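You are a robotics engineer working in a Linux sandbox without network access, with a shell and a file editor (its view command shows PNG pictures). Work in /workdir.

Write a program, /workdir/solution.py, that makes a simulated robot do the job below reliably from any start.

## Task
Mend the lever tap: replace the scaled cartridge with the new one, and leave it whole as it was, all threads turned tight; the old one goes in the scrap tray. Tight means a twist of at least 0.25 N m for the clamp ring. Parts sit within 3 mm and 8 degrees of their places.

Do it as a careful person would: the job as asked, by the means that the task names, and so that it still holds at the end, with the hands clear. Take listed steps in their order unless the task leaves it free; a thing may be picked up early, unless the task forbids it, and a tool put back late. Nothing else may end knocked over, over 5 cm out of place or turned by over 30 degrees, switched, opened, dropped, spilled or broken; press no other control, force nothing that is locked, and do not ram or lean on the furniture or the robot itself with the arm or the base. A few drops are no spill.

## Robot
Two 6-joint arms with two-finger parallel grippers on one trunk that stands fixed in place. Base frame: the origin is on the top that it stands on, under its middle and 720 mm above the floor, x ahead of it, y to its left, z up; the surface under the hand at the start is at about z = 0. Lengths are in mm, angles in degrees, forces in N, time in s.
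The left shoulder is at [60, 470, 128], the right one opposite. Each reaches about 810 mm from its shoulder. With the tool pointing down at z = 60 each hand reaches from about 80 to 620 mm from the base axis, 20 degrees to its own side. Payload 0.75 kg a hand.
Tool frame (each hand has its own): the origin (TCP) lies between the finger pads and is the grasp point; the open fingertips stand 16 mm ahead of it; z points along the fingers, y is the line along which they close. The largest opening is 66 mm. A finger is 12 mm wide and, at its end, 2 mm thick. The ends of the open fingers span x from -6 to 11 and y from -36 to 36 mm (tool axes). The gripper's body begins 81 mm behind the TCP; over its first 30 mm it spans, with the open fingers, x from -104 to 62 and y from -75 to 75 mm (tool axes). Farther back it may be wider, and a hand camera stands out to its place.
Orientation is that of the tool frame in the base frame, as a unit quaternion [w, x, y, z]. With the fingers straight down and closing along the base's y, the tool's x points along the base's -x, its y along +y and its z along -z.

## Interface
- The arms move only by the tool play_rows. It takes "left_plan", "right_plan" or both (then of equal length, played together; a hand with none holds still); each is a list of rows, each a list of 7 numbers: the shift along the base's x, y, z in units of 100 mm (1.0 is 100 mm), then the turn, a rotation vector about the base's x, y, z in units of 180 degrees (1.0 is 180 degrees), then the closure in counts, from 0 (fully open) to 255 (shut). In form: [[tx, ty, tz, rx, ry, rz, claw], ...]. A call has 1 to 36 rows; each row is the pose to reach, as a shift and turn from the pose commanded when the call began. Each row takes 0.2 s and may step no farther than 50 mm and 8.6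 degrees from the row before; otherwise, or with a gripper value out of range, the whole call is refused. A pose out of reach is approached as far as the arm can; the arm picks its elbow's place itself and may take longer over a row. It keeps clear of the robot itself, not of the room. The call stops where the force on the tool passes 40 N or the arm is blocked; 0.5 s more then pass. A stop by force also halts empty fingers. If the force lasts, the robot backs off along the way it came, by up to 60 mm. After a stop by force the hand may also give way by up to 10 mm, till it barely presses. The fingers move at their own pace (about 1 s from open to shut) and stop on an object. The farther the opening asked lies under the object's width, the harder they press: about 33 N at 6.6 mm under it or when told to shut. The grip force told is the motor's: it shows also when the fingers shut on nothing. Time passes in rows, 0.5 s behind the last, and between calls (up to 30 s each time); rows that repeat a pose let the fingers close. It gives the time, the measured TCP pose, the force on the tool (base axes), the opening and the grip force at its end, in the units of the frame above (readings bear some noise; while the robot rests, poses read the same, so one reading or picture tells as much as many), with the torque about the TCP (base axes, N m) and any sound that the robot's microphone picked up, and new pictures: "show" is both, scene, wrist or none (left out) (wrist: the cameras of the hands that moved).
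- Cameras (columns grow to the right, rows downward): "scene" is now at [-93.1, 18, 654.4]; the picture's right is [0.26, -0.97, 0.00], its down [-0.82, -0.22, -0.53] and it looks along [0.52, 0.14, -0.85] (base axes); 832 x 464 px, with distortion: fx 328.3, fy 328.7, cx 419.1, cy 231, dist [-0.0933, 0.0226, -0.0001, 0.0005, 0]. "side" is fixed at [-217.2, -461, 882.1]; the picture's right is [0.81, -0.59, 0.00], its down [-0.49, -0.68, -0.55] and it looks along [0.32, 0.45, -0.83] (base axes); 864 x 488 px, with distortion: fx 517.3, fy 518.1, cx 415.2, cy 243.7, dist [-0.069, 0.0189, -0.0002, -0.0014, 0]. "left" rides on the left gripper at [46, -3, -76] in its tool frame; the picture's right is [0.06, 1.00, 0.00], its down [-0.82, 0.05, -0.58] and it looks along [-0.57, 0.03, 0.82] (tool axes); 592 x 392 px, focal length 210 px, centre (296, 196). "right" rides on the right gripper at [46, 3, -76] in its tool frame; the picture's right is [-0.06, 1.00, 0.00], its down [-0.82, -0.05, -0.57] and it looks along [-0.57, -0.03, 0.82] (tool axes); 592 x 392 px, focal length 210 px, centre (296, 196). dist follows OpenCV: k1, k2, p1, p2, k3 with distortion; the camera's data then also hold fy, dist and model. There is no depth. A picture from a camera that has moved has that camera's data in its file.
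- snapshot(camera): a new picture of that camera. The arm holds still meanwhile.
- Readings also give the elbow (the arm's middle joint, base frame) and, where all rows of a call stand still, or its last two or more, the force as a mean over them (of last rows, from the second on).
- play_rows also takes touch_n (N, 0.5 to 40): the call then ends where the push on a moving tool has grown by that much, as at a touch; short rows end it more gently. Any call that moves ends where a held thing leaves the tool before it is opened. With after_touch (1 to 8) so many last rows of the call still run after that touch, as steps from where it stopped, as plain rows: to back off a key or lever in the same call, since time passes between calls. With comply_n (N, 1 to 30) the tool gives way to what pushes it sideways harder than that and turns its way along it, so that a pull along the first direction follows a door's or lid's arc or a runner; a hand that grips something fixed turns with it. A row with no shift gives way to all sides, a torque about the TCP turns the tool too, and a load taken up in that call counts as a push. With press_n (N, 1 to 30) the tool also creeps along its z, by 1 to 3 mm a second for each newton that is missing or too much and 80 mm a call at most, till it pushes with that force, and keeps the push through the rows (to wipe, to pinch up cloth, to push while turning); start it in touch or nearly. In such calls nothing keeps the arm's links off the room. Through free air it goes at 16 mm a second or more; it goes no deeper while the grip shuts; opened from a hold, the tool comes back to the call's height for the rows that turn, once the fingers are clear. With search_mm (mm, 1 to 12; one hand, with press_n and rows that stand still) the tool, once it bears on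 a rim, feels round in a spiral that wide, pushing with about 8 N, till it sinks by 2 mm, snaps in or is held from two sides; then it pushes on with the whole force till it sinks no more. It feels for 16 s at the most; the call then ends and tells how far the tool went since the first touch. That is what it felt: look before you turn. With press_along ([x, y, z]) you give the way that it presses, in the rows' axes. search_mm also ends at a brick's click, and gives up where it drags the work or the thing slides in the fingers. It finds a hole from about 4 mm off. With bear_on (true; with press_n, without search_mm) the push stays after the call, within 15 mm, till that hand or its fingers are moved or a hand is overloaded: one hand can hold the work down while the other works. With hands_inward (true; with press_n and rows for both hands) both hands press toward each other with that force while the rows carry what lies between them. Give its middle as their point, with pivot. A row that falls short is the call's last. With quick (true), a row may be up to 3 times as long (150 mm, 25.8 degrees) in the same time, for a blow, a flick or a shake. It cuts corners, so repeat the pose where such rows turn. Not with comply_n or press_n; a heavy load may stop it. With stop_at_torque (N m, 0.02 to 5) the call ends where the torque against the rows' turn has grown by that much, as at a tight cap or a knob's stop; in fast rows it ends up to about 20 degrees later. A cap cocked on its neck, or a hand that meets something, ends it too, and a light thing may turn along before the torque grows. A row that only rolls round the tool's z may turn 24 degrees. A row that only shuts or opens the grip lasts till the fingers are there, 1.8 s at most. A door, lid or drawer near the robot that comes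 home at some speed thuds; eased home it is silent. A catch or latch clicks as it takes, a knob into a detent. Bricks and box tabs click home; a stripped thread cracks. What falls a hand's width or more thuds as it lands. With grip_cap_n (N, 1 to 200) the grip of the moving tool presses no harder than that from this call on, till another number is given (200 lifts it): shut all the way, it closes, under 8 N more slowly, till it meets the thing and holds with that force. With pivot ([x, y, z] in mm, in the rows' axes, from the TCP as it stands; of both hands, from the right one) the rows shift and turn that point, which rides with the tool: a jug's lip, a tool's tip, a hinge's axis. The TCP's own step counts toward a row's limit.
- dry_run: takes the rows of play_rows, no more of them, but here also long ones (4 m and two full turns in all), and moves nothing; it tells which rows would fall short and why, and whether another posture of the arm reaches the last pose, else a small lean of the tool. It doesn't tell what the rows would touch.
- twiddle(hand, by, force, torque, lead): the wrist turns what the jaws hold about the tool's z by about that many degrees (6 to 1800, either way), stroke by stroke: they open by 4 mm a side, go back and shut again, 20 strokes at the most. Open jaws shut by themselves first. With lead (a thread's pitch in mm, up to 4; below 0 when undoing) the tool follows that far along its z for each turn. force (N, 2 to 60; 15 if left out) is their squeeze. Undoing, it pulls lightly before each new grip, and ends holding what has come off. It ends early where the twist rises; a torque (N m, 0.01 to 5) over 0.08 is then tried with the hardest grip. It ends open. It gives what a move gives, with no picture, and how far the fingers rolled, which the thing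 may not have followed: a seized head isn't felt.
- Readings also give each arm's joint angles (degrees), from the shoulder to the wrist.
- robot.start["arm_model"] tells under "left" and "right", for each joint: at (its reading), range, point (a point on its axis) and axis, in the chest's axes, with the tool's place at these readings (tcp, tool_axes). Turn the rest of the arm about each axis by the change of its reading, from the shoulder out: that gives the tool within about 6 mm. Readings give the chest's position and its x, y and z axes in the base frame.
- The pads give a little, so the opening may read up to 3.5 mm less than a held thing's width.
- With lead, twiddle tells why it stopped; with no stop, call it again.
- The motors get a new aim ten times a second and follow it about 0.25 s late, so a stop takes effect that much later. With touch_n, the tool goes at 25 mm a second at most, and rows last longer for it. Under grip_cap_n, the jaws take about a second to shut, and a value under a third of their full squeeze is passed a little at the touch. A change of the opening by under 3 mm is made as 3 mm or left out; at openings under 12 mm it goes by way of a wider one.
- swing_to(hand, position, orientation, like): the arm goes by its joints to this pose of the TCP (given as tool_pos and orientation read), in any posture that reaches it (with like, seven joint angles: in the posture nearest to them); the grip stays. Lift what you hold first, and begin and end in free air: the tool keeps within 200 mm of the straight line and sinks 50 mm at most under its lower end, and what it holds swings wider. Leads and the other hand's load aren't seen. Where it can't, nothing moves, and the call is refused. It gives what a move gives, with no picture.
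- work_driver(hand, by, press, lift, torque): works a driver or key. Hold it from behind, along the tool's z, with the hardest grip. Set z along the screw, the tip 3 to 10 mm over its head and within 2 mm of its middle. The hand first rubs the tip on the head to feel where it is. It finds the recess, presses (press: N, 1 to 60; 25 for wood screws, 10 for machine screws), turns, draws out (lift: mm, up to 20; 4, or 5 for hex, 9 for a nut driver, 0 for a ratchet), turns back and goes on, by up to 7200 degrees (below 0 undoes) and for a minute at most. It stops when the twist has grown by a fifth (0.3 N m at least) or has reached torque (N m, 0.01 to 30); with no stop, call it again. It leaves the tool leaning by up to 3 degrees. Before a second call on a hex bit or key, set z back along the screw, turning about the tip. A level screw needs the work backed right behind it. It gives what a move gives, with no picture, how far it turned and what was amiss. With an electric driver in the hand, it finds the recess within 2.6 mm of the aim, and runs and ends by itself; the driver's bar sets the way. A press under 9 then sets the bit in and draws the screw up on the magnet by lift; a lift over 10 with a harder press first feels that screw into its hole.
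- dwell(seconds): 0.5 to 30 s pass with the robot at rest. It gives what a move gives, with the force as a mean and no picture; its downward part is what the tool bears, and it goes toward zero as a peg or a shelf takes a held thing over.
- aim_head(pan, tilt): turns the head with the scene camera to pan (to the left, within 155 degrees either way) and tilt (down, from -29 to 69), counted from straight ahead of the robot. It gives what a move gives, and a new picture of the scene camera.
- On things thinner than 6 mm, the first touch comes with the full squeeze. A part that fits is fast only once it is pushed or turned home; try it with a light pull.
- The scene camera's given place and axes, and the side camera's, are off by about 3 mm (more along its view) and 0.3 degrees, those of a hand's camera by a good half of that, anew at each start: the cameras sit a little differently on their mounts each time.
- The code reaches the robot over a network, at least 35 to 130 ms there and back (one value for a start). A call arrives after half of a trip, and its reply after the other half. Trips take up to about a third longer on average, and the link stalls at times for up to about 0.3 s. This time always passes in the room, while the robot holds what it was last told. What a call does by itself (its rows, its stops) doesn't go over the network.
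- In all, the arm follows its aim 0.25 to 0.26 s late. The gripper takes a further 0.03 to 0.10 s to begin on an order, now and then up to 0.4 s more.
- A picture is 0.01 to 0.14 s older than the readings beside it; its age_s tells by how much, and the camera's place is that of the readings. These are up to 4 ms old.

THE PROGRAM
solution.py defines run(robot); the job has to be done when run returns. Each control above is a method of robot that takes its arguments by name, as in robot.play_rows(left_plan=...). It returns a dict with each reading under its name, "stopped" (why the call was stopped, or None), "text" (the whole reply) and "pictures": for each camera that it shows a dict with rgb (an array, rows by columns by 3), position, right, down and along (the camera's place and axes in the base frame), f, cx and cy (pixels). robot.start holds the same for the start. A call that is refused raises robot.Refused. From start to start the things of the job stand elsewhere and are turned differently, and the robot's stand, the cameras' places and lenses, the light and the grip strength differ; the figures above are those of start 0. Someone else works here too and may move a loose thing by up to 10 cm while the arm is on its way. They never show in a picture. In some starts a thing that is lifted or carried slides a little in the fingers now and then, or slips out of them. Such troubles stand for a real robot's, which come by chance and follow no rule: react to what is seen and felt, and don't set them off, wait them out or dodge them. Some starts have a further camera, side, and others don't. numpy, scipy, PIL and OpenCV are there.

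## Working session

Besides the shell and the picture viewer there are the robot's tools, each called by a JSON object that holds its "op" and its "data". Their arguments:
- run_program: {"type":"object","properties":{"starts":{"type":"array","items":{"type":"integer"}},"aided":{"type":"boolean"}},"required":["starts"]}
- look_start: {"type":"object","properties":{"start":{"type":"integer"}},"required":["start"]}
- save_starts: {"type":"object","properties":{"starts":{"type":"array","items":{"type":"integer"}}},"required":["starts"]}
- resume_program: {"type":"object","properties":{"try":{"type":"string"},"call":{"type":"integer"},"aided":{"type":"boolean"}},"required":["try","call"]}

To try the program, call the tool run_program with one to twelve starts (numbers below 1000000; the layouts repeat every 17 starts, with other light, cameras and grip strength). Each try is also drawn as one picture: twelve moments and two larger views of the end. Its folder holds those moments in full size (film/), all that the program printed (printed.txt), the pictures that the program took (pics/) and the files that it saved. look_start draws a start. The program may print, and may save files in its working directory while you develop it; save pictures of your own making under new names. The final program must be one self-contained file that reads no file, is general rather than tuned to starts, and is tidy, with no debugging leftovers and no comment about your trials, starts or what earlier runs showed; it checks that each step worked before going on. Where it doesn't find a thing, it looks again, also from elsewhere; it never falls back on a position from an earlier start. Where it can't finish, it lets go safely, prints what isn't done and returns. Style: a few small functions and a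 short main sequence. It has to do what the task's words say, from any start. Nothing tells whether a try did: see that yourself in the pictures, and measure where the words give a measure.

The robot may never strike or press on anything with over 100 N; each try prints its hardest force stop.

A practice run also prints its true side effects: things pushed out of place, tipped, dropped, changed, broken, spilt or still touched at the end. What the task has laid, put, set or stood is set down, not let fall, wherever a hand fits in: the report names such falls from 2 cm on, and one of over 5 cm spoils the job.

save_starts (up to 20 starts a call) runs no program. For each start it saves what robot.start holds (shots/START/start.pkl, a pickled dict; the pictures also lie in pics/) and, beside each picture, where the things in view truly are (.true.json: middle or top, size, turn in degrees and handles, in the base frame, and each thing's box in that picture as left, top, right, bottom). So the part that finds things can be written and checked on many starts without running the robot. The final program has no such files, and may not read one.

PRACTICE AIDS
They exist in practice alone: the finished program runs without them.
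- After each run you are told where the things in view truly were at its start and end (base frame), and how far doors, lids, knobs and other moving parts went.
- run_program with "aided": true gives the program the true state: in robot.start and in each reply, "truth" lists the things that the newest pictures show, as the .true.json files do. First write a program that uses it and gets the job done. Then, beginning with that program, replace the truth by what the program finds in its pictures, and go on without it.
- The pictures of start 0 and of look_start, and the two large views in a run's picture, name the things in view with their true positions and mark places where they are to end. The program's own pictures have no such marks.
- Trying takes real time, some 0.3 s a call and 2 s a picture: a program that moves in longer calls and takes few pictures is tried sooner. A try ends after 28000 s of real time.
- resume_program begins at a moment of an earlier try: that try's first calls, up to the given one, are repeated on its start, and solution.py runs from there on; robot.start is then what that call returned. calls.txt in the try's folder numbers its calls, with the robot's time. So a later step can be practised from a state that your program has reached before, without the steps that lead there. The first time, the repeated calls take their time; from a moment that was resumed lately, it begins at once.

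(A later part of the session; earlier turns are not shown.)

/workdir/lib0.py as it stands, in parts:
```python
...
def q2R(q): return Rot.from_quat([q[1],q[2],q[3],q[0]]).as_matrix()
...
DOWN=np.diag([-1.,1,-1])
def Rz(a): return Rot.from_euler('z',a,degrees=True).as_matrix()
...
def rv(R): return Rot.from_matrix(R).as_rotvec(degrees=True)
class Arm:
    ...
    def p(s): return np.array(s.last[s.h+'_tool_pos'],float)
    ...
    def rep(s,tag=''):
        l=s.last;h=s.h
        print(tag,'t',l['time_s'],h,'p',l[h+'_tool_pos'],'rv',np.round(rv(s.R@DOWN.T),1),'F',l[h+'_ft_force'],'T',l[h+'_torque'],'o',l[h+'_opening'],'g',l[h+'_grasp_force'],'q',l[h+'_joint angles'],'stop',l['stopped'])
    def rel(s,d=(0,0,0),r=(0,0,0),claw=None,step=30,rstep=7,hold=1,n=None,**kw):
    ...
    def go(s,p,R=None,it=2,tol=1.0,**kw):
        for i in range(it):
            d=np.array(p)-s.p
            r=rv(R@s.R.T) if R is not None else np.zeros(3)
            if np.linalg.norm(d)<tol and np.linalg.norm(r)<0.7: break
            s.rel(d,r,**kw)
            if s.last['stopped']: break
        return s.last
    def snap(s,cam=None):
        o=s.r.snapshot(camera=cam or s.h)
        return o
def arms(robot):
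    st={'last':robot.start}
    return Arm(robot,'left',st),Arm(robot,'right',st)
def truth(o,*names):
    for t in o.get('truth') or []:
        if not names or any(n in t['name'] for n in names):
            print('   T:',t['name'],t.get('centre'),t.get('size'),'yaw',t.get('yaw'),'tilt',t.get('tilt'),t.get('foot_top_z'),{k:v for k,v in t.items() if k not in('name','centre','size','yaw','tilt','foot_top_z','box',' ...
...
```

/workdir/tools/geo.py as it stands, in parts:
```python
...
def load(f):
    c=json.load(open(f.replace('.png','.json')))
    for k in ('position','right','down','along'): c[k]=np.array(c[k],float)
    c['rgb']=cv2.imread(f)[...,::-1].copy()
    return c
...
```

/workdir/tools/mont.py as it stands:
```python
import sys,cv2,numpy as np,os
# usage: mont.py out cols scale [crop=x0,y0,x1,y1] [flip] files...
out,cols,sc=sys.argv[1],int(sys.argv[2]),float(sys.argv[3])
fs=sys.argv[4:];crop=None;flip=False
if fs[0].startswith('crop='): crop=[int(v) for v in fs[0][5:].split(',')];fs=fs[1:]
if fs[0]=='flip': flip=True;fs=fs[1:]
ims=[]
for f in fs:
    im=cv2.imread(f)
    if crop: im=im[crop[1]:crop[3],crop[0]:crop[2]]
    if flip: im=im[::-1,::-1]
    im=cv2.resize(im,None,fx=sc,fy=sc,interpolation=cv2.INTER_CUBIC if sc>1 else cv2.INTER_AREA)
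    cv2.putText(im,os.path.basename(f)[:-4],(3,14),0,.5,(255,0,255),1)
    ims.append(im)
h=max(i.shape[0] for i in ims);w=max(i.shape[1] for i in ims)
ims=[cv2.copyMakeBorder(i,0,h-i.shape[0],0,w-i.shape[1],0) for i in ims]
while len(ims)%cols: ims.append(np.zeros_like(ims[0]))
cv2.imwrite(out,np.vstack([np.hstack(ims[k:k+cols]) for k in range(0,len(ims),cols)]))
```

{"op": "resume_program", "data": {"try": "004_start2", "call": 52, "aided": true}}

```text
start 2: the program ran to its end; ended at 87 s after 24 calls; force stops 0; side effects: none; picture: runs/005_start2/film.png
truly, at the start (base frame, mm): new cartridge middle [13.0, -119.0, 37.0], turned -159.0 degrees; dome cover middle [123.0, 30.0, 113.0], turned -90.0 degrees; tap handle middle [123.0, -7.0, 139.0], turned -90.0 degrees; tap scrap top [138.0, 290.0, 4.0], turned -90.0 degrees; lever tap leaflet middle [379.0, 25.0, 133.0], turned -88.0 degrees; scrap tray middle [138.0, 290.0, 14.0], turned -90.0 degrees
truly, at the end (base frame, mm): new cartridge middle [13.0, -119.0, 37.0], turned -159.0 degrees; clamp ring middle [123.0, 30.0, 106.0], turned -90.0 degrees; dome cover middle [127.0, -278.0, 10.0], turned -89.0 degrees; tap handle middle [244.0, -234.0, 16.0], turned -89.0 degrees; scaled cartridge middle [123.0, 30.0, 104.0], turned -90.0 degrees; tap scrap top [138.0, 290.0, 4.0], turned -90.0 degrees; lever tap leaflet middle [379.0, 25.0, 133.0], turned -88.0 degrees; scrap tray middle [138.0, 290.0, 14.0], turned -90.0 degrees
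 t 69.3 r p [120.1, -280.6, 39.8] rv [ 0.3 -0.3 90. ] F [-0.2, 1.3, 3.1] T [-0.1, 0.06, 0.01] o 44.8 g 31.7 j7 -18.0
   T: dome cover [127.0, -278.0, 32.0] [48.0, 49.0, 19.0] yaw -90.0 tilt 1 [22.0, 42.0] 
touch t 72.9 r p [120.2, -280.4, 17.6] rv [ 0.3 -0.1 89.8] F [-0.6, -0.8, 0.7] T [0.13, 0.02, 0.03] o 44.8 g 31.8 j7 -17.9
   X: stopped in row 14 (right hand): the force on the tool changed by as much as was asked; the commanded pose now lies on the row's line, as far along as the tool got
   T: dome cover [127.0, -278.0, 10.0] [48.0, 49.0, 19.0] yaw -90.0 tilt 1 [0.0, 20.0] 
 t 74.5 r p [120.0, -282.3, 17.5] rv [ 0.1  0.3 90. ] F [-1.1, -1.3, 1.5] T [0.11, -0.04, -0.04] o 65.5 g 0.0 j7 -17.9
   X: left_mean force: [-0.04, 0.11, -0.11] | right_mean force: [-1.17, -1.26, 0.68]
 t 75.8 r p [119.2, -285.3, 73.2] rv [-0.8  1.3 89.8] F [2.0, -1.2, -5.2] T [0.12, -0.01, 0.07] o 65.5 g 0.1 j7 -17.6
   T: dome cover [127.0, -278.0, 10.0] [48.0, 49.0, 19.0] yaw -89.0 tilt 0 [0.0, 19.0] 
 t 81.9 r p [117.7, -40.1, 169.5] rv [-0.1 -0.1 90. ] F [-0.6, -9.8, -3.4] T [0.12, -0.09, 0.13] o 65.5 g 0.0 j7 -7.7
 t 84.4 r p [113.9, 29.1, 160.5] rv [ 0.4  0.4 90. ] F [-2.1, -14.0, -4.0] T [0.08, -0.09, -0.07] o 65.5 g 0.1 j7 -6.4
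   T: dome cover [127.0, -278.0, 10.0] [48.0, 49.0, 19.0] yaw -89.0 tilt 0 [0.0, 19.0] 
   T: tap handle [244.0, -234.0, 16.0] [116.0, 42.0, 32.0] yaw -89.0 tilt 0 [0.0, 32.0] 
   T: scaled cartridge [123.0, 30.0, 104.0] [35.0, 35.0, 74.0] yaw -90.0 tilt 0 [67.0, 141.0] 
 t 87.2 r p [116.9, 26.8, 121.0] rv [-0.1 -0.1 90.1] F [0.0, 3.7, 3.2] T [-0.11, 0.06, -0.08] o 65.5 g 0.0 j7 -6.6
```

```bash
cd /workdir; P=runs/005_start2/pics; Q=runs/004_start2/pics; ls $Q $P | grep png | tr '\n' ' '; python3 tools/mont.py tmp/a.png 3 2.2 crop=190,20,430,260 $(ls $Q/*right.png | tail -4 | head -3) $(ls $P/*right.png | tail -3)
```

```text
028_side.png 034_right.png 037_right.png 040_right.png 046_right.png 050_right.png 051_scene.png 054_right.png 056_right.png 062_scene.png 064_scene.png 066_right.png 072_right.png 075_right.png 078_right.png 084_right.png 088_right.png 089_scene.png 092_right.png 
```

View /workdir/tmp/a.png

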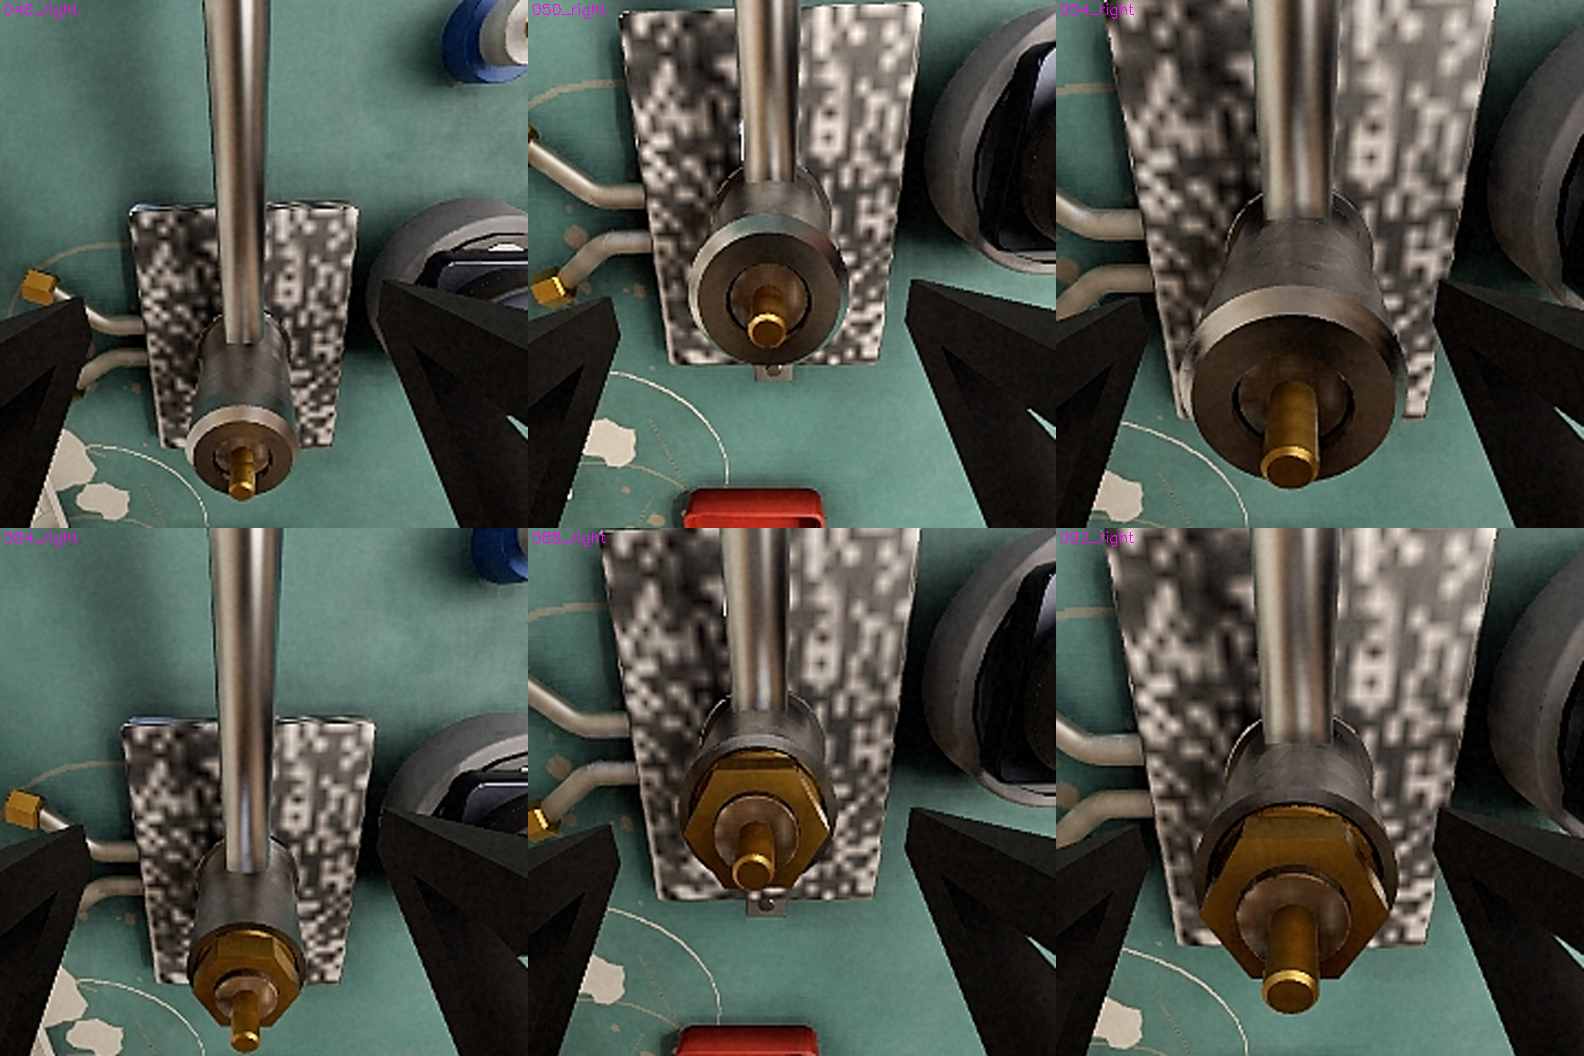

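```bash
cd /workdir; cat > solution.py <<'E'
import sys,os
sys.path.insert(0,'/workdir')
from lib0 import *
def run(robot):
    L,R=arms(robot);R.claw=0
    Y=Rz(60)@DOWN
    R.go([117,27,130],Y);R.rep()
    R.rel(claw=95,hold=2);R.rep()
    R.rel([0,0,-20],step=1,touch_n=4);R.rep('touch');R.snap()
    R.rel([0,0,3],step=1);R.rep()
    for k in range(4):
        o=R.st['last']=robot.twiddle(hand='right',by=-360,force=30,lead=-1.5);R.rep('tw')
        truth(R.snap(),'ring')
E
```

```text
(no output)
```

{"op": "resume_program", "data": {"try": "005_start2", "call": 76, "aided": true}}

```text
start 2: the program ran to its end; ended at 132 s after 14 calls; force stops 0; side effects: none; picture: runs/006_start2/film.png
truly, at the start (base frame, mm): new cartridge middle [13.0, -119.0, 37.0], turned -159.0 degrees; dome cover middle [123.0, 30.0, 113.0], turned -90.0 degrees; tap handle middle [123.0, -7.0, 139.0], turned -90.0 degrees; tap scrap top [138.0, 290.0, 4.0], turned -90.0 degrees; lever tap leaflet middle [379.0, 25.0, 133.0], turned -88.0 degrees; scrap tray middle [138.0, 290.0, 14.0], turned -90.0 degrees
truly, at the end (base frame, mm): new cartridge middle [13.0, -119.0, 37.0], turned -159.0 degrees; clamp ring middle [123.0, 30.0, 106.0], turned -85.0 degrees; dome cover middle [127.0, -278.0, 10.0], turned -89.0 degrees; tap handle middle [244.0, -234.0, 16.0], turned -89.0 degrees; scaled cartridge middle [123.0, 30.0, 104.0], turned -90.0 degrees; tap scrap top [138.0, 290.0, 4.0], turned -90.0 degrees; lever tap leaflet middle [379.0, 25.0, 133.0], turned -88.0 degrees; scrap tray middle [138.0, 290.0, 14.0], turned -90.0 degrees
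 t 90.1 r p [117.9, 26.6, 128.6] rv [-0.4  0.1 59.9] F [-1.7, -9.3, -2.8] T [-0.09, 0.05, 0.07] o 65.5 g 0.1 j7 23.5
 t 91.7 r p [114.5, 28.5, 128.7] rv [ 0.1  0.  60.1] F [-2.3, -4.8, -2.1] T [0.14, 0.08, 0.08] o 41.8 g 1.1 j7 23.6
   X: left_mean force: [0.11, 0.06, -0.2] | right_mean force: [-1.77, -5.19, -1.87]
touch t 93.3 r p [114.6, 29.9, 128.4] rv [ 0.5 -0.2 60.1] F [-0.3, -0.3, -0.2] T [0.12, -0.08, -0.02] o 41.4 g 0.0 j7 23.6
   X: stopped in row 5 (right hand): the force on the tool changed by as much as was asked; the commanded pose now lies on the row's line, as far along as the tool got
 t 94.8 r p [114.5, 28.4, 128.8] rv [ 0.1  0.1 60.1] F [-0.3, -6.9, -4.4] T [0.12, -0.09, -0.04] o 41.8 g 0.5 j7 23.6
tw t 125.2 r p [141.5, 34.8, 129.8] rv [   0.2    0.8 -154.8] F [-0.6, -4.7, -2.0] T [0.06, -0.08, 0.06] o 0.0 g 23.7 j7 -124.5
   X: left_mean force: [-0.15, 0.11, 0.11] | right_mean force: [-0.39, -4.53, -1.43] | fingers rolled: -81.0 | strokes: 3 | stopped: the grip shut on nothing
   T: clamp ring [123.0, 30.0, 106.0] [38.0, 42.0, 20.0] yaw -85.0 tilt 0 [96.0, 115.0] 
tw t 127.5 r p [141.4, 34.9, 129.9] rv [   0.2    0.8 -154.8] F [0.0, -3.8, -0.4] T [0.09, -0.05, 0.05] o 0.0 g 23.1 j7 -124.5
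   X: left_mean force: [0.08, 0.0, -0.2] | right_mean force: [-0.34, -4.0, -1.25] | fingers rolled: 0.0 | strokes: 0 | stopped: the jaws are shut, and hold nothing
   T: clamp ring [123.0, 30.0, 106.0] [38.0, 42.0, 20.0] yaw -85.0 tilt 0 [96.0, 115.0] 
tw t 129.7 r p [141.3, 35.0, 130.0] rv [   0.2    0.8 -154.8] F [-0.2, -3.6, -1.3] T [0.07, -0.09, 0.02] o 0.0 g 22.8 j7 -124.5
   X: left_mean force: [0.15, 0.04, -0.11] | right_mean force: [-0.22, -3.73, -0.99] | fingers rolled: 0.0 | strokes: 0 | stopped: the jaws are shut, and hold nothing
   T: clamp ring [123.0, 30.0, 106.0] [38.0, 42.0, 20.0] yaw -85.0 tilt 0 [96.0, 115.0] 
tw t 131.9 r p [141.2, 35.0, 130.0] rv [   0.2    0.8 -154.8] F [-0.3, -1.9, -1.3] T [0.06, -0.06, 0.03] o 0.0 g 23.0 j7 -124.5
   X: left_mean force: [0.07, 0.01, -0.15] | right_mean force: [-0.02, -3.05, -0.86] | fingers rolled: 0.0 | strokes: 0 | stopped: the jaws are shut, and hold nothing
   T: clamp ring [123.0, 30.0, 106.0] [38.0, 42.0, 20.0] yaw -85.0 tilt 0 [96.0, 115.0]
```

```bash
cd /workdir; cat > solution.py <<'E'
import sys,os
sys.path.insert(0,'/workdir')
from lib0 import *
def run(robot):
    L,R=arms(robot);R.claw=0
    cmd=R.p.copy()
    def show(tag):
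        l=R.last
        print(f"{tag:10s} t{l['time_s']:5.1f} e",np.round(R.p-cmd,1),'rv',np.round(rv(R.R@R0.T),1),'F',l['right_ft_force'],'q',np.delete(l['right_joint angles'],2))
    def mv(d,**k):
        nonlocal cmd
        R.rel(d,**k);cmd=cmd+d;show(str(list(d)))
    R0=R.R
    mv(np.array([170,-20,220.])-cmd)
    for i in range(3):
        R.st['last']=robot.dwell(seconds=1);show('dwell')
    for i in range(2):
        R.rel();show('still')
    for d in [(0,0,-20),(0,0,-2),(0,0,-2),(0,0,2),(0,0,2),(0,0,2),(0,0,2),(0,0,2),(2,0,0),(2,0,0),(2,0,0),(-2,0,0),(-2,0,0),(-2,0,0),(-2,0,0),(0,2,0),(0,2,0),(0,2,0),(0,-2,0),(0,-2,0),(0,-2,0),(0,-2,0)]:
        mv(d)
    R.rel(claw=100,hold=2);show('claw')
    R.rel(claw=0,hold=2);show('claw')
E
```

```text
(no output)
```

{"op": "run_program", "data": {"starts": [3], "aided": true}}

```text
start 3: the program ran to its end; ended at 34 s after 30 calls; force stops 0; side effects: none; picture: runs/007_start3/film.png
truly, at the start (base frame, mm): new cartridge middle [256.0, -117.0, 37.0], turned 107.0 degrees; dome cover middle [173.0, -20.0, 113.0], turned -90.0 degrees; tap handle middle [173.0, -57.0, 139.0], turned -90.0 degrees; tap scrap top [188.0, 240.0, 4.0], turned -90.0 degrees; lever tap leaflet middle [483.0, 18.0, 133.0], turned -96.0 degrees; scrap tray middle [188.0, 240.0, 14.0], turned -90.0 degrees
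truly, at the end (base frame, mm): new cartridge middle [256.0, -117.0, 37.0], turned 107.0 degrees; dome cover middle [173.0, -20.0, 113.0], turned -90.0 degrees; tap handle middle [173.0, -57.0, 139.0], turned -90.0 degrees; tap scrap top [188.0, 240.0, 4.0], turned -90.0 degrees; lever tap leaflet middle [483.0, 18.0, 133.0], turned -96.0 degrees; scrap tray middle [188.0, 240.0, 14.0], turned -90.0 degrees
0.6  0.1] F [1.2, 3.5, 3.0] q [76.6 21.4 66.3  0.1 93.1 76. ]
[0, 0, -2] t 12.2 e [-2.6 -0.2  1.7] rv [ 0.2 -0.6  0.1] F [0.6, 2.8, 3.4] q [76.6 21.4 66.3  0.1 92.9 76. ]
[0, 0, 2]  t 13.2 e [-2.6 -0.5 -0.8] rv [ 0.1 -0.6  0.1] F [0.7, 4.2, 2.7] q [76.5 21.4 66.5  0.1 92.9 76. ]
[0, 0, 2]  t 14.2 e [-3.3 -1.9 -2.9] rv [-0.2 -0.5  0.1] F [-1.4, -7.0, -2.6] q [76.5 21.4 66.5  0.1 93.3 76. ]
[0, 0, 2]  t 15.2 e [-3.2 -2.8 -4.3] rv [-0.5 -0.5  0.1] F [-1.9, -7.5, -4.5] q [76.5 21.4 66.3  0.1 93.7 76. ]
[0, 0, 2]  t 16.2 e [-2.9 -2.4 -2.9] rv [-0.3 -0.5  0.1] F [-2.4, -9.5, -4.7] q [76.5 21.4 65.7  0.1 94.1 76. ]
[0, 0, 2]  t 17.2 e [-3.1 -2.6 -2.7] rv [-0.3 -0.5  0.1] F [-1.8, -9.2, -4.3] q [76.5 21.4 65.3  0.1 94.6 76. ]
[2, 0, 0]  t 18.2 e [-4.  -2.5 -2.1] rv [-0.3 -0.5  0. ] F [-2.5, -9.3, -4.2] q [76.4 21.4 65.2  0.1 94.6 76. ]
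[2, 0, 0]  t 19.3 e [-5.1 -2.  -0.6] rv [-0.2 -0.5  0. ] F [-3.9, -11.0, -4.6] q [76.3 21.5 64.7  0.1 94.8 76. ]
[2, 0, 0]  t 20.3 e [-4.1 -2.6 -1. ] rv [-0.2 -0.5 -0.1] F [-3.2, -9.0, -2.3] q [75.9 21.6 64.6  0.1 94.9 75.6]
[-2, 0, 0] t 21.3 e [-2.1 -2.4 -1. ] rv [-0.2 -0.5 -0.1] F [-1.8, -6.7, -1.2] q [75.9 21.6 64.6  0.1 94.8 75.6]
[-2, 0, 0] t 22.3 e [ 0.  -2.1 -1.1] rv [-0.1 -0.5 -0.1] F [0.1, -2.8, 0.5] q [75.9 21.6 64.6  0.1 94.8 75.6]
[-2, 0, 0] t 23.3 e [ 0.8 -1.1 -1.5] rv [ 0.  -0.6  0. ] F [2.7, 4.7, 3.2] q [76.1 21.6 64.6  0.1 94.6 75.7]
[-2, 0, 0] t 24.3 e [ 1.2 -1.2 -3.1] rv [-0.2 -0.5  0.1] F [2.3, 7.2, 3.2] q [76.3 21.6 64.9  0.1 94.5 75.9]
[0, 2, 0]  t 25.3 e [ 0.9 -3.5 -3.1] rv [-0.3 -0.6  0. ] F [-2.4, -8.8, -4.9] q [76.3 21.6 65.   0.1 94.6 75.9]
[0, 2, 0]  t 26.3 e [ 0.3 -3.4 -1.5] rv [-0.2 -0.5  0. ] F [-2.1, -11.7, -3.9] q [76.4 22.  64.1  0.1 94.9 76.1]
[0, 2, 0]  t 27.3 e [ 0.9 -3.2 -1. ] rv [-0.2 -0.5  0. ] F [-1.5, -11.9, -4.4] q [76.5 22.6 63.1  0.1 95.3 76.1]
[0, -2, 0] t 28.3 e [ 0.8 -0.6 -0.9] rv [ 0.  -0.6  0. ] F [1.9, 3.8, 3.4] q [76.5 22.6 63.1  0.1 95.2 76.1]
[0, -2, 0] t 29.3 e [ 0.3  0.  -4.2] rv [-0.5 -0.6  0. ] F [2.5, 8.1, 2.2] q [76.5 22.6 63.7  0.1 95.  76.1]
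[0, -2, 0] t 30.3 e [ 0.2  1.  -6.8] rv [-0.8 -0.5  0. ] F [2.6, 9.9, 1.8] q [76.5 22.6 64.3  0.1 94.9 76.1]
[0, -2, 0] t 31.3 e [-0.3  1.1 -7.7] rv [-1.  -0.3  0. ] F [3.2, 13.9, 2.8] q [76.5 22.2 64.9  0.1 94.7 76.1]
claw       t 32.9 e [-0.7  1.1 -7.7] rv [-0.9 -0.2  0. ] F [3.4, 12.9, 3.7] q [76.5 22.1 65.1  0.2 94.5 76.1]
claw       t 34.3 e [-0.4  0.3 -7.6] rv [-1.  -0.5  0. ] F [3.1, 10.3, 1.4] q [76.5 22.1 65.1  0.  94.7 76.1]
```

```bash
cd /workdir; head -9 runs/007_start3/printed.txt; python3 - <<'E'
import pickle
for s in (0,3):
    d=pickle.load(open(f'shots/{s}/start.pkl','rb'));print(d['arm_model']['right'])
E
```

```text
[np.float64(-136.8), np.float64(155.1), np.float64(-83.80000000000001)] t  2.4 e [-3.6 -4.1 -1. ] rv [-0.3 -0.5  0.2] F [-1.6, -10.8, -5.6] q [76.5 21.3 62.5  0.1 97.4 76. ]
dwell      t  4.0 e [-3.5 -3.9 -0.9] rv [-0.3 -0.5  0.2] F [-1.9, -9.4, -3.3] q [76.5 21.3 62.4  0.1 97.4 76. ]
dwell      t  5.6 e [-3.5 -3.7 -0.9] rv [-0.3 -0.5  0.1] F [-1.2, -8.7, -3.4] q [76.6 21.3 62.4  0.1 97.4 76. ]
dwell      t  7.2 e [-3.5 -3.6 -0.8] rv [-0.3 -0.5  0.1] F [-1.9, -8.4, -3.2] q [76.6 21.4 62.3  0.1 97.4 76. ]
still      t  8.2 e [-3.5 -3.4 -0.9] rv [-0.2 -0.6  0.1] F [-2.0, -8.9, -3.4] q [76.6 21.4 62.3  0.1 97.4 76. ]
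still      t  9.2 e [-3.5 -3.3 -0.8] rv [-0.2 -0.6  0.1] F [-1.5, -8.4, -2.8] q [76.6 21.4 62.3  0.1 97.4 76. ]
[0, 0, -20] t 10.2 e [-3.1 -1.2 -0.6] rv [-0.1 -0.6  0.1] F [0.6, 3.3, 1.5] q [76.6 21.4 66.   0.1 93.5 76. ]
[0, 0, -2] t 11.2 e [-2.8 -0.7  0.1] rv [ 0.1 -0.6  0.1] F [1.2, 3.5, 3.0] q [76.6 21.4 66.3  0.1 93.1 76. ]
[0, 0, -2] t 12.2 e [-2.6 -0.2  1.7] rv [ 0.2 -0.6  0.1] F [0.6, 2.8, 3.4] q [76.6 21.4 66.3  0.1 92.9 76. ]
{'at': [49.03, -3.6, 0.0, 79.57, 0.07, 105.09, 48.74], 'range': [[-175.0, 175.0], [-104.0, 70.0], [0.0, 0.0], [2.0, 178.0], [-175.0, 175.0], [-105.0, 126.0], [-175.0, 175.0]], 'point': [[60.0, -470.0, -48.0], [60.0, -470.0, 0.0], [60.0, -470.0, 0.0], [86.6, -439.4, 303.2], [213.8, -292.9, 351.7], [277.4, -219.6, 375.9], [276.1, -221.0, 271.2]], 'axis': [[0.0, 0.0, 1.0], [-0.755, 0.6557, 0.0], [0.0, 0.0, 0.0], [-0.755, 0.6557, 0.0], [0.6361, 0.7325, 0.2425], [-0.7552, 0.6555, 0.0012], [-0.013, -0.0132, -0.9998]], 'slides': [False, False, False, False, False, False, False], 'tcp': [274.9, -222.2, 176.2], 'tool_axes': [[-0.9999, -0.0044, 0.0122], [-0.0046, 0.9999, -0.0131], [-0.0122, -0.0132, -0.9998]]}
{'at': [50.04, 8.2, 0.0, 64.94, 0.12, 108.03, 49.76], 'range': [[-175.0, 175.0], [-104.0, 70.0], [0.0, 0.0], [2.0, 178.0], [-175.0, 175.0], [-105.0, 126.0], [-175.0, 175.0]], 'point': [[60.0, -470.0, -48.0], [60.0, -470.0, 0.0], [60.0, -470.0, 0.0], [125.3, -392.0, 288.5], [248.3, -245.3, 346.5], [309.7, -172.0, 375.5], [308.2, -173.5, 270.8]], 'axis': [[0.0, 0.0, 1.0], [-0.7665, 0.6423, 0.0], [0.0, 0.0, 0.0], [-0.7665, 0.6423, 0.0], [0.6147, 0.7335, 0.2901], [-0.7668, 0.6418, 0.0019], [-0.0146, -0.0144, -0.9998]], 'slides': [False, False, False, False, False, False, False], 'tcp': [306.9, -174.9, 175.8], 'tool_axes': [[-0.9999, -0.0045, 0.0139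], [-0.0047, 0.9999, -0.0144], [-0.0138, -0.0144, -0.9998]]}
```

```bash
cd /workdir; cat >> lib0.py <<'E'

class Log:
    """wraps robot, logging every call (pictures as png-less arrays)"""
    def __init__(s,robot,pics=True):
        s.r=robot;s.Refused=robot.Refused;s.start=robot.start;s.log=[('start',{},robot.start)]
    def __getattr__(s,name):
        f=getattr(s.r,name)
        def g(**kw):
            o=f(**kw);s.log.append((name,kw,o));return o
        return g
    def save(s,f='log.pkl'): pickle.dump(s.log,open(f,'wb'))

class Kin:
    def __init__(s,m,z0=128.):
        k=[0,1,3,4,5,6]
        s.q0=np.array(m['at'])[k];s.pt=np.array(m['point'])[k]+[0,0,z0];s.ax=np.array(m['axis'])[k]
        s.ax/=np.linalg.norm(s.ax,axis=1)[:,None]
        s.tcp=np.array(m['tcp'])+[0,0,z0];s.R0=Rot.from_matrix(np.array(m['tool_axes']).T).as_matrix()
        s.rng=np.array(m['range'])[k]
    def fk(s,q):
        R=np.eye(3);t=np.zeros(3);A=[];P=[]
        for a,p,d in zip(s.ax,s.pt,np.radians(q-s.q0)):
            A.append(R@a);P.append(R@p+t)
            Q=Rot.from_rotvec(a*d).as_matrix();t=R@(p-Q@p)+t;R=R@Q
        p=R@s.tcp+t;A=np.array(A);P=np.array(P)
        J=np.vstack([np.cross(A,p-P).T*np.pi/180,A.T])
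        return p,R@s.R0,J
    def ik(s,p,R,q):
        q=np.array(q,float)
        for i in range(30):
            p1,R1,J=s.fk(q);e=np.r_[p-p1,rv(R@R1.T)]
            if np.abs(e).max()<1e-3: break
            q+=np.clip(np.linalg.solve(J,e),-20,20)
        return q
E
cat > solution.py <<'E'
import sys,os
sys.path.insert(0,'/workdir')
from lib0 import *
def run(robot):
    robot=Log(robot)
    L,R=arms(robot);R.claw=0
    rng=np.random.default_rng(0)
    robot.play_rows(left_plan=[[0,.3*k,0,0,0,0,0] for k in range(1,8)])
    tap=np.array([t['centre'] for t in robot.start['truth'] if 'dome' in t['name']][0])
    cp=R.p;cR=R.R
    for k in range(44):
        p=tap*[1,1,0]+[0,0,195]+rng.uniform(-1,1,3)*[25,25,12]
        yaw=[0,45,90,120][k//11]
        Rt=Rot.from_rotvec(rng.uniform(-4,4,3),degrees=True).as_matrix()@Rz(yaw)@DOWN
        if k%11 in (3,6,9):
            p=tap*[1,1,0]+[0,0,195];Rt=Rz(yaw)@DOWN
        R.rel(p-cp,rv(Rt@cR.T),show='wrist',hold=2);cp,cR=p,Rt
    robot.save()
E
```

```text
(no output)
```

{"op": "run_program", "data": {"starts": [3,6], "aided": true}}

```text
start 3: the program ran to its end; ended at 63 s after 45 calls; force stops 0; side effects: none; picture: runs/008_start3/film.png
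truly, at the start (base frame, mm): new cartridge middle [256.0, -117.0, 37.0], turned 107.0 degrees; dome cover middle [173.0, -20.0, 113.0], turned -90.0 degrees; tap handle middle [173.0, -57.0, 139.0], turned -90.0 degrees; tap scrap top [188.0, 240.0, 4.0], turned -90.0 degrees; lever tap leaflet middle [483.0, 18.0, 133.0], turned -96.0 degrees; scrap tray middle [188.0, 240.0, 14.0], turned -90.0 degrees
truly, at the end (base frame, mm): new cartridge middle [256.0, -117.0, 37.0], turned 107.0 degrees; dome cover middle [173.0, -20.0, 113.0], turned -90.0 degrees; tap handle middle [173.0, -57.0, 139.0], turned -90.0 degrees; tap scrap top [188.0, 240.0, 4.0], turned -90.0 degrees; scrap tray middle [188.0, 240.0, 14.0], turned -90.0 degrees; lever tap leaflet middle [483.0, 18.0, 133.0], turned -96.0 degrees

start 6: the program ran to its end; ended at 62 s after 45 calls; force stops 0; side effects: none; picture: runs/008_start6/film.png
truly, at the start (base frame, mm): new cartridge middle [34.0, -182.0, 37.0], turned -104.0 degrees; dome cover middle [173.0, -20.0, 113.0], turned -90.0 degrees; tap handle middle [173.0, -57.0, 139.0], turned -90.0 degrees; tap scrap top [188.0, 240.0, 4.0], turned -90.0 degrees; lever tap leaflet middle [417.0, -98.0, 133.0], turned -96.0 degrees; scrap tray middle [188.0, 240.0, 14.0], turned -90.0 degrees
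truly, at the end (base frame, mm): new cartridge middle [34.0, -182.0, 37.0], turned -104.0 degrees; dome cover middle [173.0, -20.0, 113.0], turned -90.0 degrees; tap handle middle [173.0, -57.0, 139.0], turned -90.0 degrees; tap scrap top [188.0, 240.0, 4.0], turned -90.0 degrees; lever tap leaflet middle [417.0, -98.0, 133.0], turned -96.0 degrees; scrap tray middle [188.0, 240.0, 14.0], turned -90.0 degrees
```

```bash
cd /workdir; cat > tools/lag.py <<'E'
import sys;sys.path.insert(0,'/workdir')
from lib0 import *
np.set_printoptions(precision=2,suppress=True,linewidth=160)
for run in ['008_start3','008_start6']:
    log=pickle.load(open(f'runs/{run}/log.pkl','rb'))
    st=log[0][2];K=Kin(st['arm_model']['right'])
    cp=np.array(st['right_tool_pos']);cR=q2R(st['right_orientation'])
    qprev=np.delete(st['right_joint angles'],2);D=[]
    for name,kw,o in log[1:]:
        if 'right_plan' not in kw: continue
        r=np.array(kw['right_plan'][-1]);cp=cp+r[:3]*100;cR=Rot.from_rotvec(r[3:6]*np.pi).as_matrix()@cR
        q=np.delete(o['right_joint angles'],2)
        p,R,J=K.fk(q)
        pr=np.array(o['right_tool_pos']);Rr=q2R(o['right_orientation'])
        qr=K.ik(pr,Rr,q);qc=K.ik(cp,cR,q)
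        W=np.r_[np.array(o['right_ft_force'])*1e-3*180/np.pi,o['right_torque']]
        D.append(np.r_[qc-qr,q-qprev,J.T@W,p-pr,rv(R@Rr.T)]);qprev=q
    D=np.array(D)
    print(run,'fk err',np.abs(D[:,18:]).max(0))
    for j in range(6):
        up=D[D[:,6+j]>0.25];dn=D[D[:,6+j]<-0.25]
        print(j,'up lag %.2f sd %.2f tau %.2f sd %.2f | dn lag %.2f sd %.2f tau %.2f sd %.2f'%(up[:,j].mean(),up[:,j].std(),up[:,12+j].mean(),up[:,12+j].std(),dn[:,j].mean(),dn[:,j].std(),dn[:,12+j].mean(),dn[:,12+j].std()),len(up),len(dn))
    print(J)
E
python3 tools/lag.py
```

```text
008_start3 fk err [0.68 0.38 0.61 0.18 0.13 0.18]
0 up lag 0.24 sd 0.30 tau -0.08 sd 0.21 | dn lag 0.11 sd 0.27 tau 0.06 sd 0.31 19 19
1 up lag 0.20 sd 0.40 tau 1.03 sd 0.32 | dn lag -0.92 sd 0.38 tau -0.24 sd 0.27 17 20
2 up lag -0.14 sd 0.69 tau -2.83 sd 1.34 | dn lag -0.51 sd 0.63 tau 2.82 sd 0.88 22 21
3 up lag -0.40 sd 0.66 tau -0.07 sd 0.13 | dn lag -0.47 sd 0.69 tau 0.04 sd 0.16 18 20
4 up lag -0.42 sd 0.82 tau 1.11 sd 1.88 | dn lag -0.19 sd 0.70 tau -1.35 sd 1.77 19 23
5 up lag 0.35 sd 0.36 tau -0.10 sd 0.03 | dn lag -0.27 sd 0.27 tau 0.12 sd 0.02 19 22
[[-8.05  0.35 -0.8  -3.31 -0.93  0.  ]
 [ 2.11  1.21 -2.81  0.92 -3.36  0.  ]
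 [ 0.   -8.32 -5.01  0.17  0.2  -0.  ]
 [ 0.   -0.96 -0.96  0.27 -0.96 -0.06]
 [ 0.    0.27  0.27  0.96  0.27 -0.04]
 [ 1.    0.   -0.    0.11  0.05 -1.  ]]
008_start6 fk err [0.67 0.48 0.64 0.14 0.14 0.12]
0 up lag 0.38 sd 0.30 tau -0.07 sd 0.25 | dn lag 0.17 sd 0.25 tau 0.14 sd 0.22 19 19
1 up lag 0.16 sd 0.59 tau 1.07 sd 0.58 | dn lag -1.07 sd 0.49 tau -0.41 sd 0.57 18 21
2 up lag 0.14 sd 0.79 tau -3.07 sd 1.45 | dn lag -0.51 sd 0.93 tau 3.52 sd 0.56 21 19
3 up lag -0.51 sd 0.66 tau -0.08 sd 0.11 | dn lag -0.62 sd 0.64 tau 0.05 sd 0.11 16 19
4 up lag -0.67 sd 1.03 tau 1.23 sd 2.04 | dn lag -0.41 sd 0.85 tau -1.44 sd 1.99 19 24
5 up lag 0.42 sd 0.36 tau -0.08 sd 0.02 | dn lag -0.12 sd 0.26 tau 0.08 sd 0.03 20 22
[[-8.06  0.35 -0.79 -3.3  -0.92  0.  ]
 [ 2.12  1.21 -2.78  0.92 -3.35  0.  ]
 [ 0.   -8.33 -4.97  0.17  0.23 -0.  ]
 [ 0.   -0.96 -0.96  0.27 -0.96 -0.06]
 [ 0.    0.27  0.27  0.96  0.27 -0.05]
 [ 1.    0.    0.    0.11  0.05 -1.  ]]
```

```bash
cd /workdir; cat >> tools/lag.py <<'E'
for d in D[:44]: print(d[:6],d[6:12])
E
python3 tools/lag.py | tail -44
```

```text
[ 0.02  1.02 -1.14  0.29  0.66 -0.17] [ 14.3  12.    5.3   1.1 -14.4  11.5]
[ 0.09  0.18 -1.35  0.45  0.29  0.1 ] [ 0.   0.1 -1.   1.9 -5.   7.1]
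[-0.2  -0.42 -0.58  0.07  0.51 -0.27] [-1.8 -1.4  1.3 -0.9  5.8 -6. ]
[-0.17  0.66 -1.27  0.11  0.16 -0.16] [ 3.8  0.3 -0.4 -2.  -3.3  3.9]
[-0.51 -0.74 -0.12  0.63  0.03 -0.67] [-1.6 -2.   2.   2.  -2.8 -2.7]
[-0.12  0.83 -0.72  0.17  0.47  0.25] [-0.1 -0.1  2.2 -1.5 -1.9  2.2]
[-0.09  0.83 -1.59  0.42  0.51 -0.2 ] [ 1.5  1.9 -3.7 -0.8  4.3  0.5]
[-0.28 -0.61 -0.24  0.23  0.04 -0.6 ] [ 0.  -2.7  5.5 -1.3 -5.8 -0.8]
[ 0.01  1.07 -2.23  0.78  0.97  0.23] [  1.8   7.6 -14.3   3.4  12.3   6.2]
[-0.2  -0.71 -0.35  0.19  0.28 -0.43] [-1.6 -3.4  7.5 -1.9 -6.2 -5.1]
[ 0.27 -0.69 -0.2  -0.07  0.21 -0.31] [ 0.3 -4.2  8.  -1.2 -5.  -0.7]
[ 0.43  0.69 -1.5  -0.63  0.49 -0.11] [  1.3  10.  -17.6   2.3  11.7 -45.8]
[ 0.11 -0.67 -0.21 -0.51 -0.01 -0.12] [-1.2  0.   0.2  0.2 -2.2 -2. ]
[ 0.1  -0.86 -0.08 -0.76 -0.11  0.16] [-3.5 -4.5  6.2 -0.2 -2.2 -2.2]
[ 0.33 -0.54 -0.62 -0.85  0.38  0.5 ] [ 2.6 -1.4  3.4 -0.2 -2.4  4.8]
[ 0.11  0.52 -1.19 -0.54  0.15 -0.32] [-3.4  4.2 -5.4  4.4 -0.5 -6.4]
[ 0.18 -0.65 -0.95 -0.6   0.63  0.37] [ 6.1 -1.6  0.1 -4.3  0.9 11.1]
[-0.02 -0.42 -0.72 -0.6   0.4  -0.1 ] [-2.4 -2.8  5.5 -0.4 -0.5 -4.1]
[ 0.21  1.02 -1.84 -0.39  0.76  0.31] [ 2.4  3.5 -7.1  1.   7.1  6.1]
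[ 0.09  0.49 -0.93 -0.43 -0.03 -0.24] [-4.8  0.1 -1.7  0.8  1.9 -4.5]
[ 0.38 -0.79 -0.14 -0.8  -0.1  -0.07] [ 2.  -3.2  8.2 -1.5 -8.4 -1.7]
[ 0.14 -0.48 -0.58 -0.66  0.27 -0.22] [-2.6 -0.7  2.8  0.  -0.6 -3.2]
[ 0.35 -0.25 -0.07 -1.1  -0.92  0.16] [  0.    2.8  -6.1   2.5   3.3 -45.5]
[ 0.39 -1.66  1.15 -1.15 -1.43  0.64] [-1.6 -1.2  1.7  0.8 -1.1  1.8]
[ 0.45  0.2  -0.14 -1.18 -0.86  0.41] [ 5.3  0.3  0.4 -2.9 -4.5 -0.1]
[ 0.29 -1.49  0.92 -1.24 -1.09  0.73] [-1.  -0.5  0.1  0.   3.9  1.3]
[ 0.32 -1.26 -0.34 -1.28 -0.59 -0.12] [-2.5 -0.3 -0.1 -1.8  4.2 -1.4]
[ 0.46 -0.23 -0.09 -1.09 -0.87  0.34] [  4.    5.6 -10.6  -0.5   1.7   0.2]
[ 0.41 -1.5   0.89 -1.09 -1.02  0.53] [-1.6 -5.3 10.7  2.2 -6.   1.3]
[ 0.46  0.01 -0.32 -0.95 -0.99  0.02] [-3.6  1.2 -3.6  4.3 -0.2 -4.8]
[ 0.58 -1.3   0.66 -1.38 -1.23  1.08] [ 0.  -3.6  9.  -2.1 -3.2  3.4]
[ 0.4   0.07 -0.4  -1.11 -0.88  0.37] [ 3.6  0.8 -4.1 -2.2  3.3  1.6]
[ 0.85 -1.45  1.   -1.38 -1.22  0.46] [ 0.4 -3.9  4.7 -3.5 -1.8 -1.4]
[ 0.24 -0.46  0.27 -0.97 -1.59  0.  ] [ -3.2   9.3 -12.1   4.1   7.2 -28.7]
[ 0.44 -0.95  1.03 -1.   -2.08 -0.12] [ 2.8  0.  -2.9 -1.6  3.6 -1.4]
[ 0.78 -1.43  1.01 -1.25 -1.67  0.89] [  2.8  -7.6  16.8  -1.9 -14.7   5.1]
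[ 0.52 -0.18 -0.19 -1.18 -1.33  0.32] [-2.9  2.5 -6.6  2.9  6.1 -3.5]
[ 0.77 -1.66  1.27 -1.06 -1.84  0.94] [ 1.7 -4.8  6.2  0.1 -2.   4. ]
[ 0.4  -0.65  0.73 -1.31 -2.17 -0.04] [-2.9  4.  -6.2  0.   3.4 -7.3]
[ 0.83 -0.47  0.52 -1.2  -1.87  0.78] [ 0.9  1.1 -0.7  0.  -0.9  2.8]
[ 0.61 -0.25 -0.06 -1.04 -1.31  0.51] [ 1.7  5.1 -9.3  2.2  4.6  1.1]
[ 0.34 -1.78  1.1  -1.28 -1.86  0.55] [-1.4 -1.1  6.4 -2.5 -7.9  0.4]
[ 0.49 -1.97  1.52 -1.12 -1.85 -0.06] [ 0.  -2.6  1.9  0.2  3.2 -0.7]
[ 0.21 -0.72  0.71 -0.8  -1.91  0.19] [-1.3  4.6 -9.8  1.7  6.8  0.7]
```

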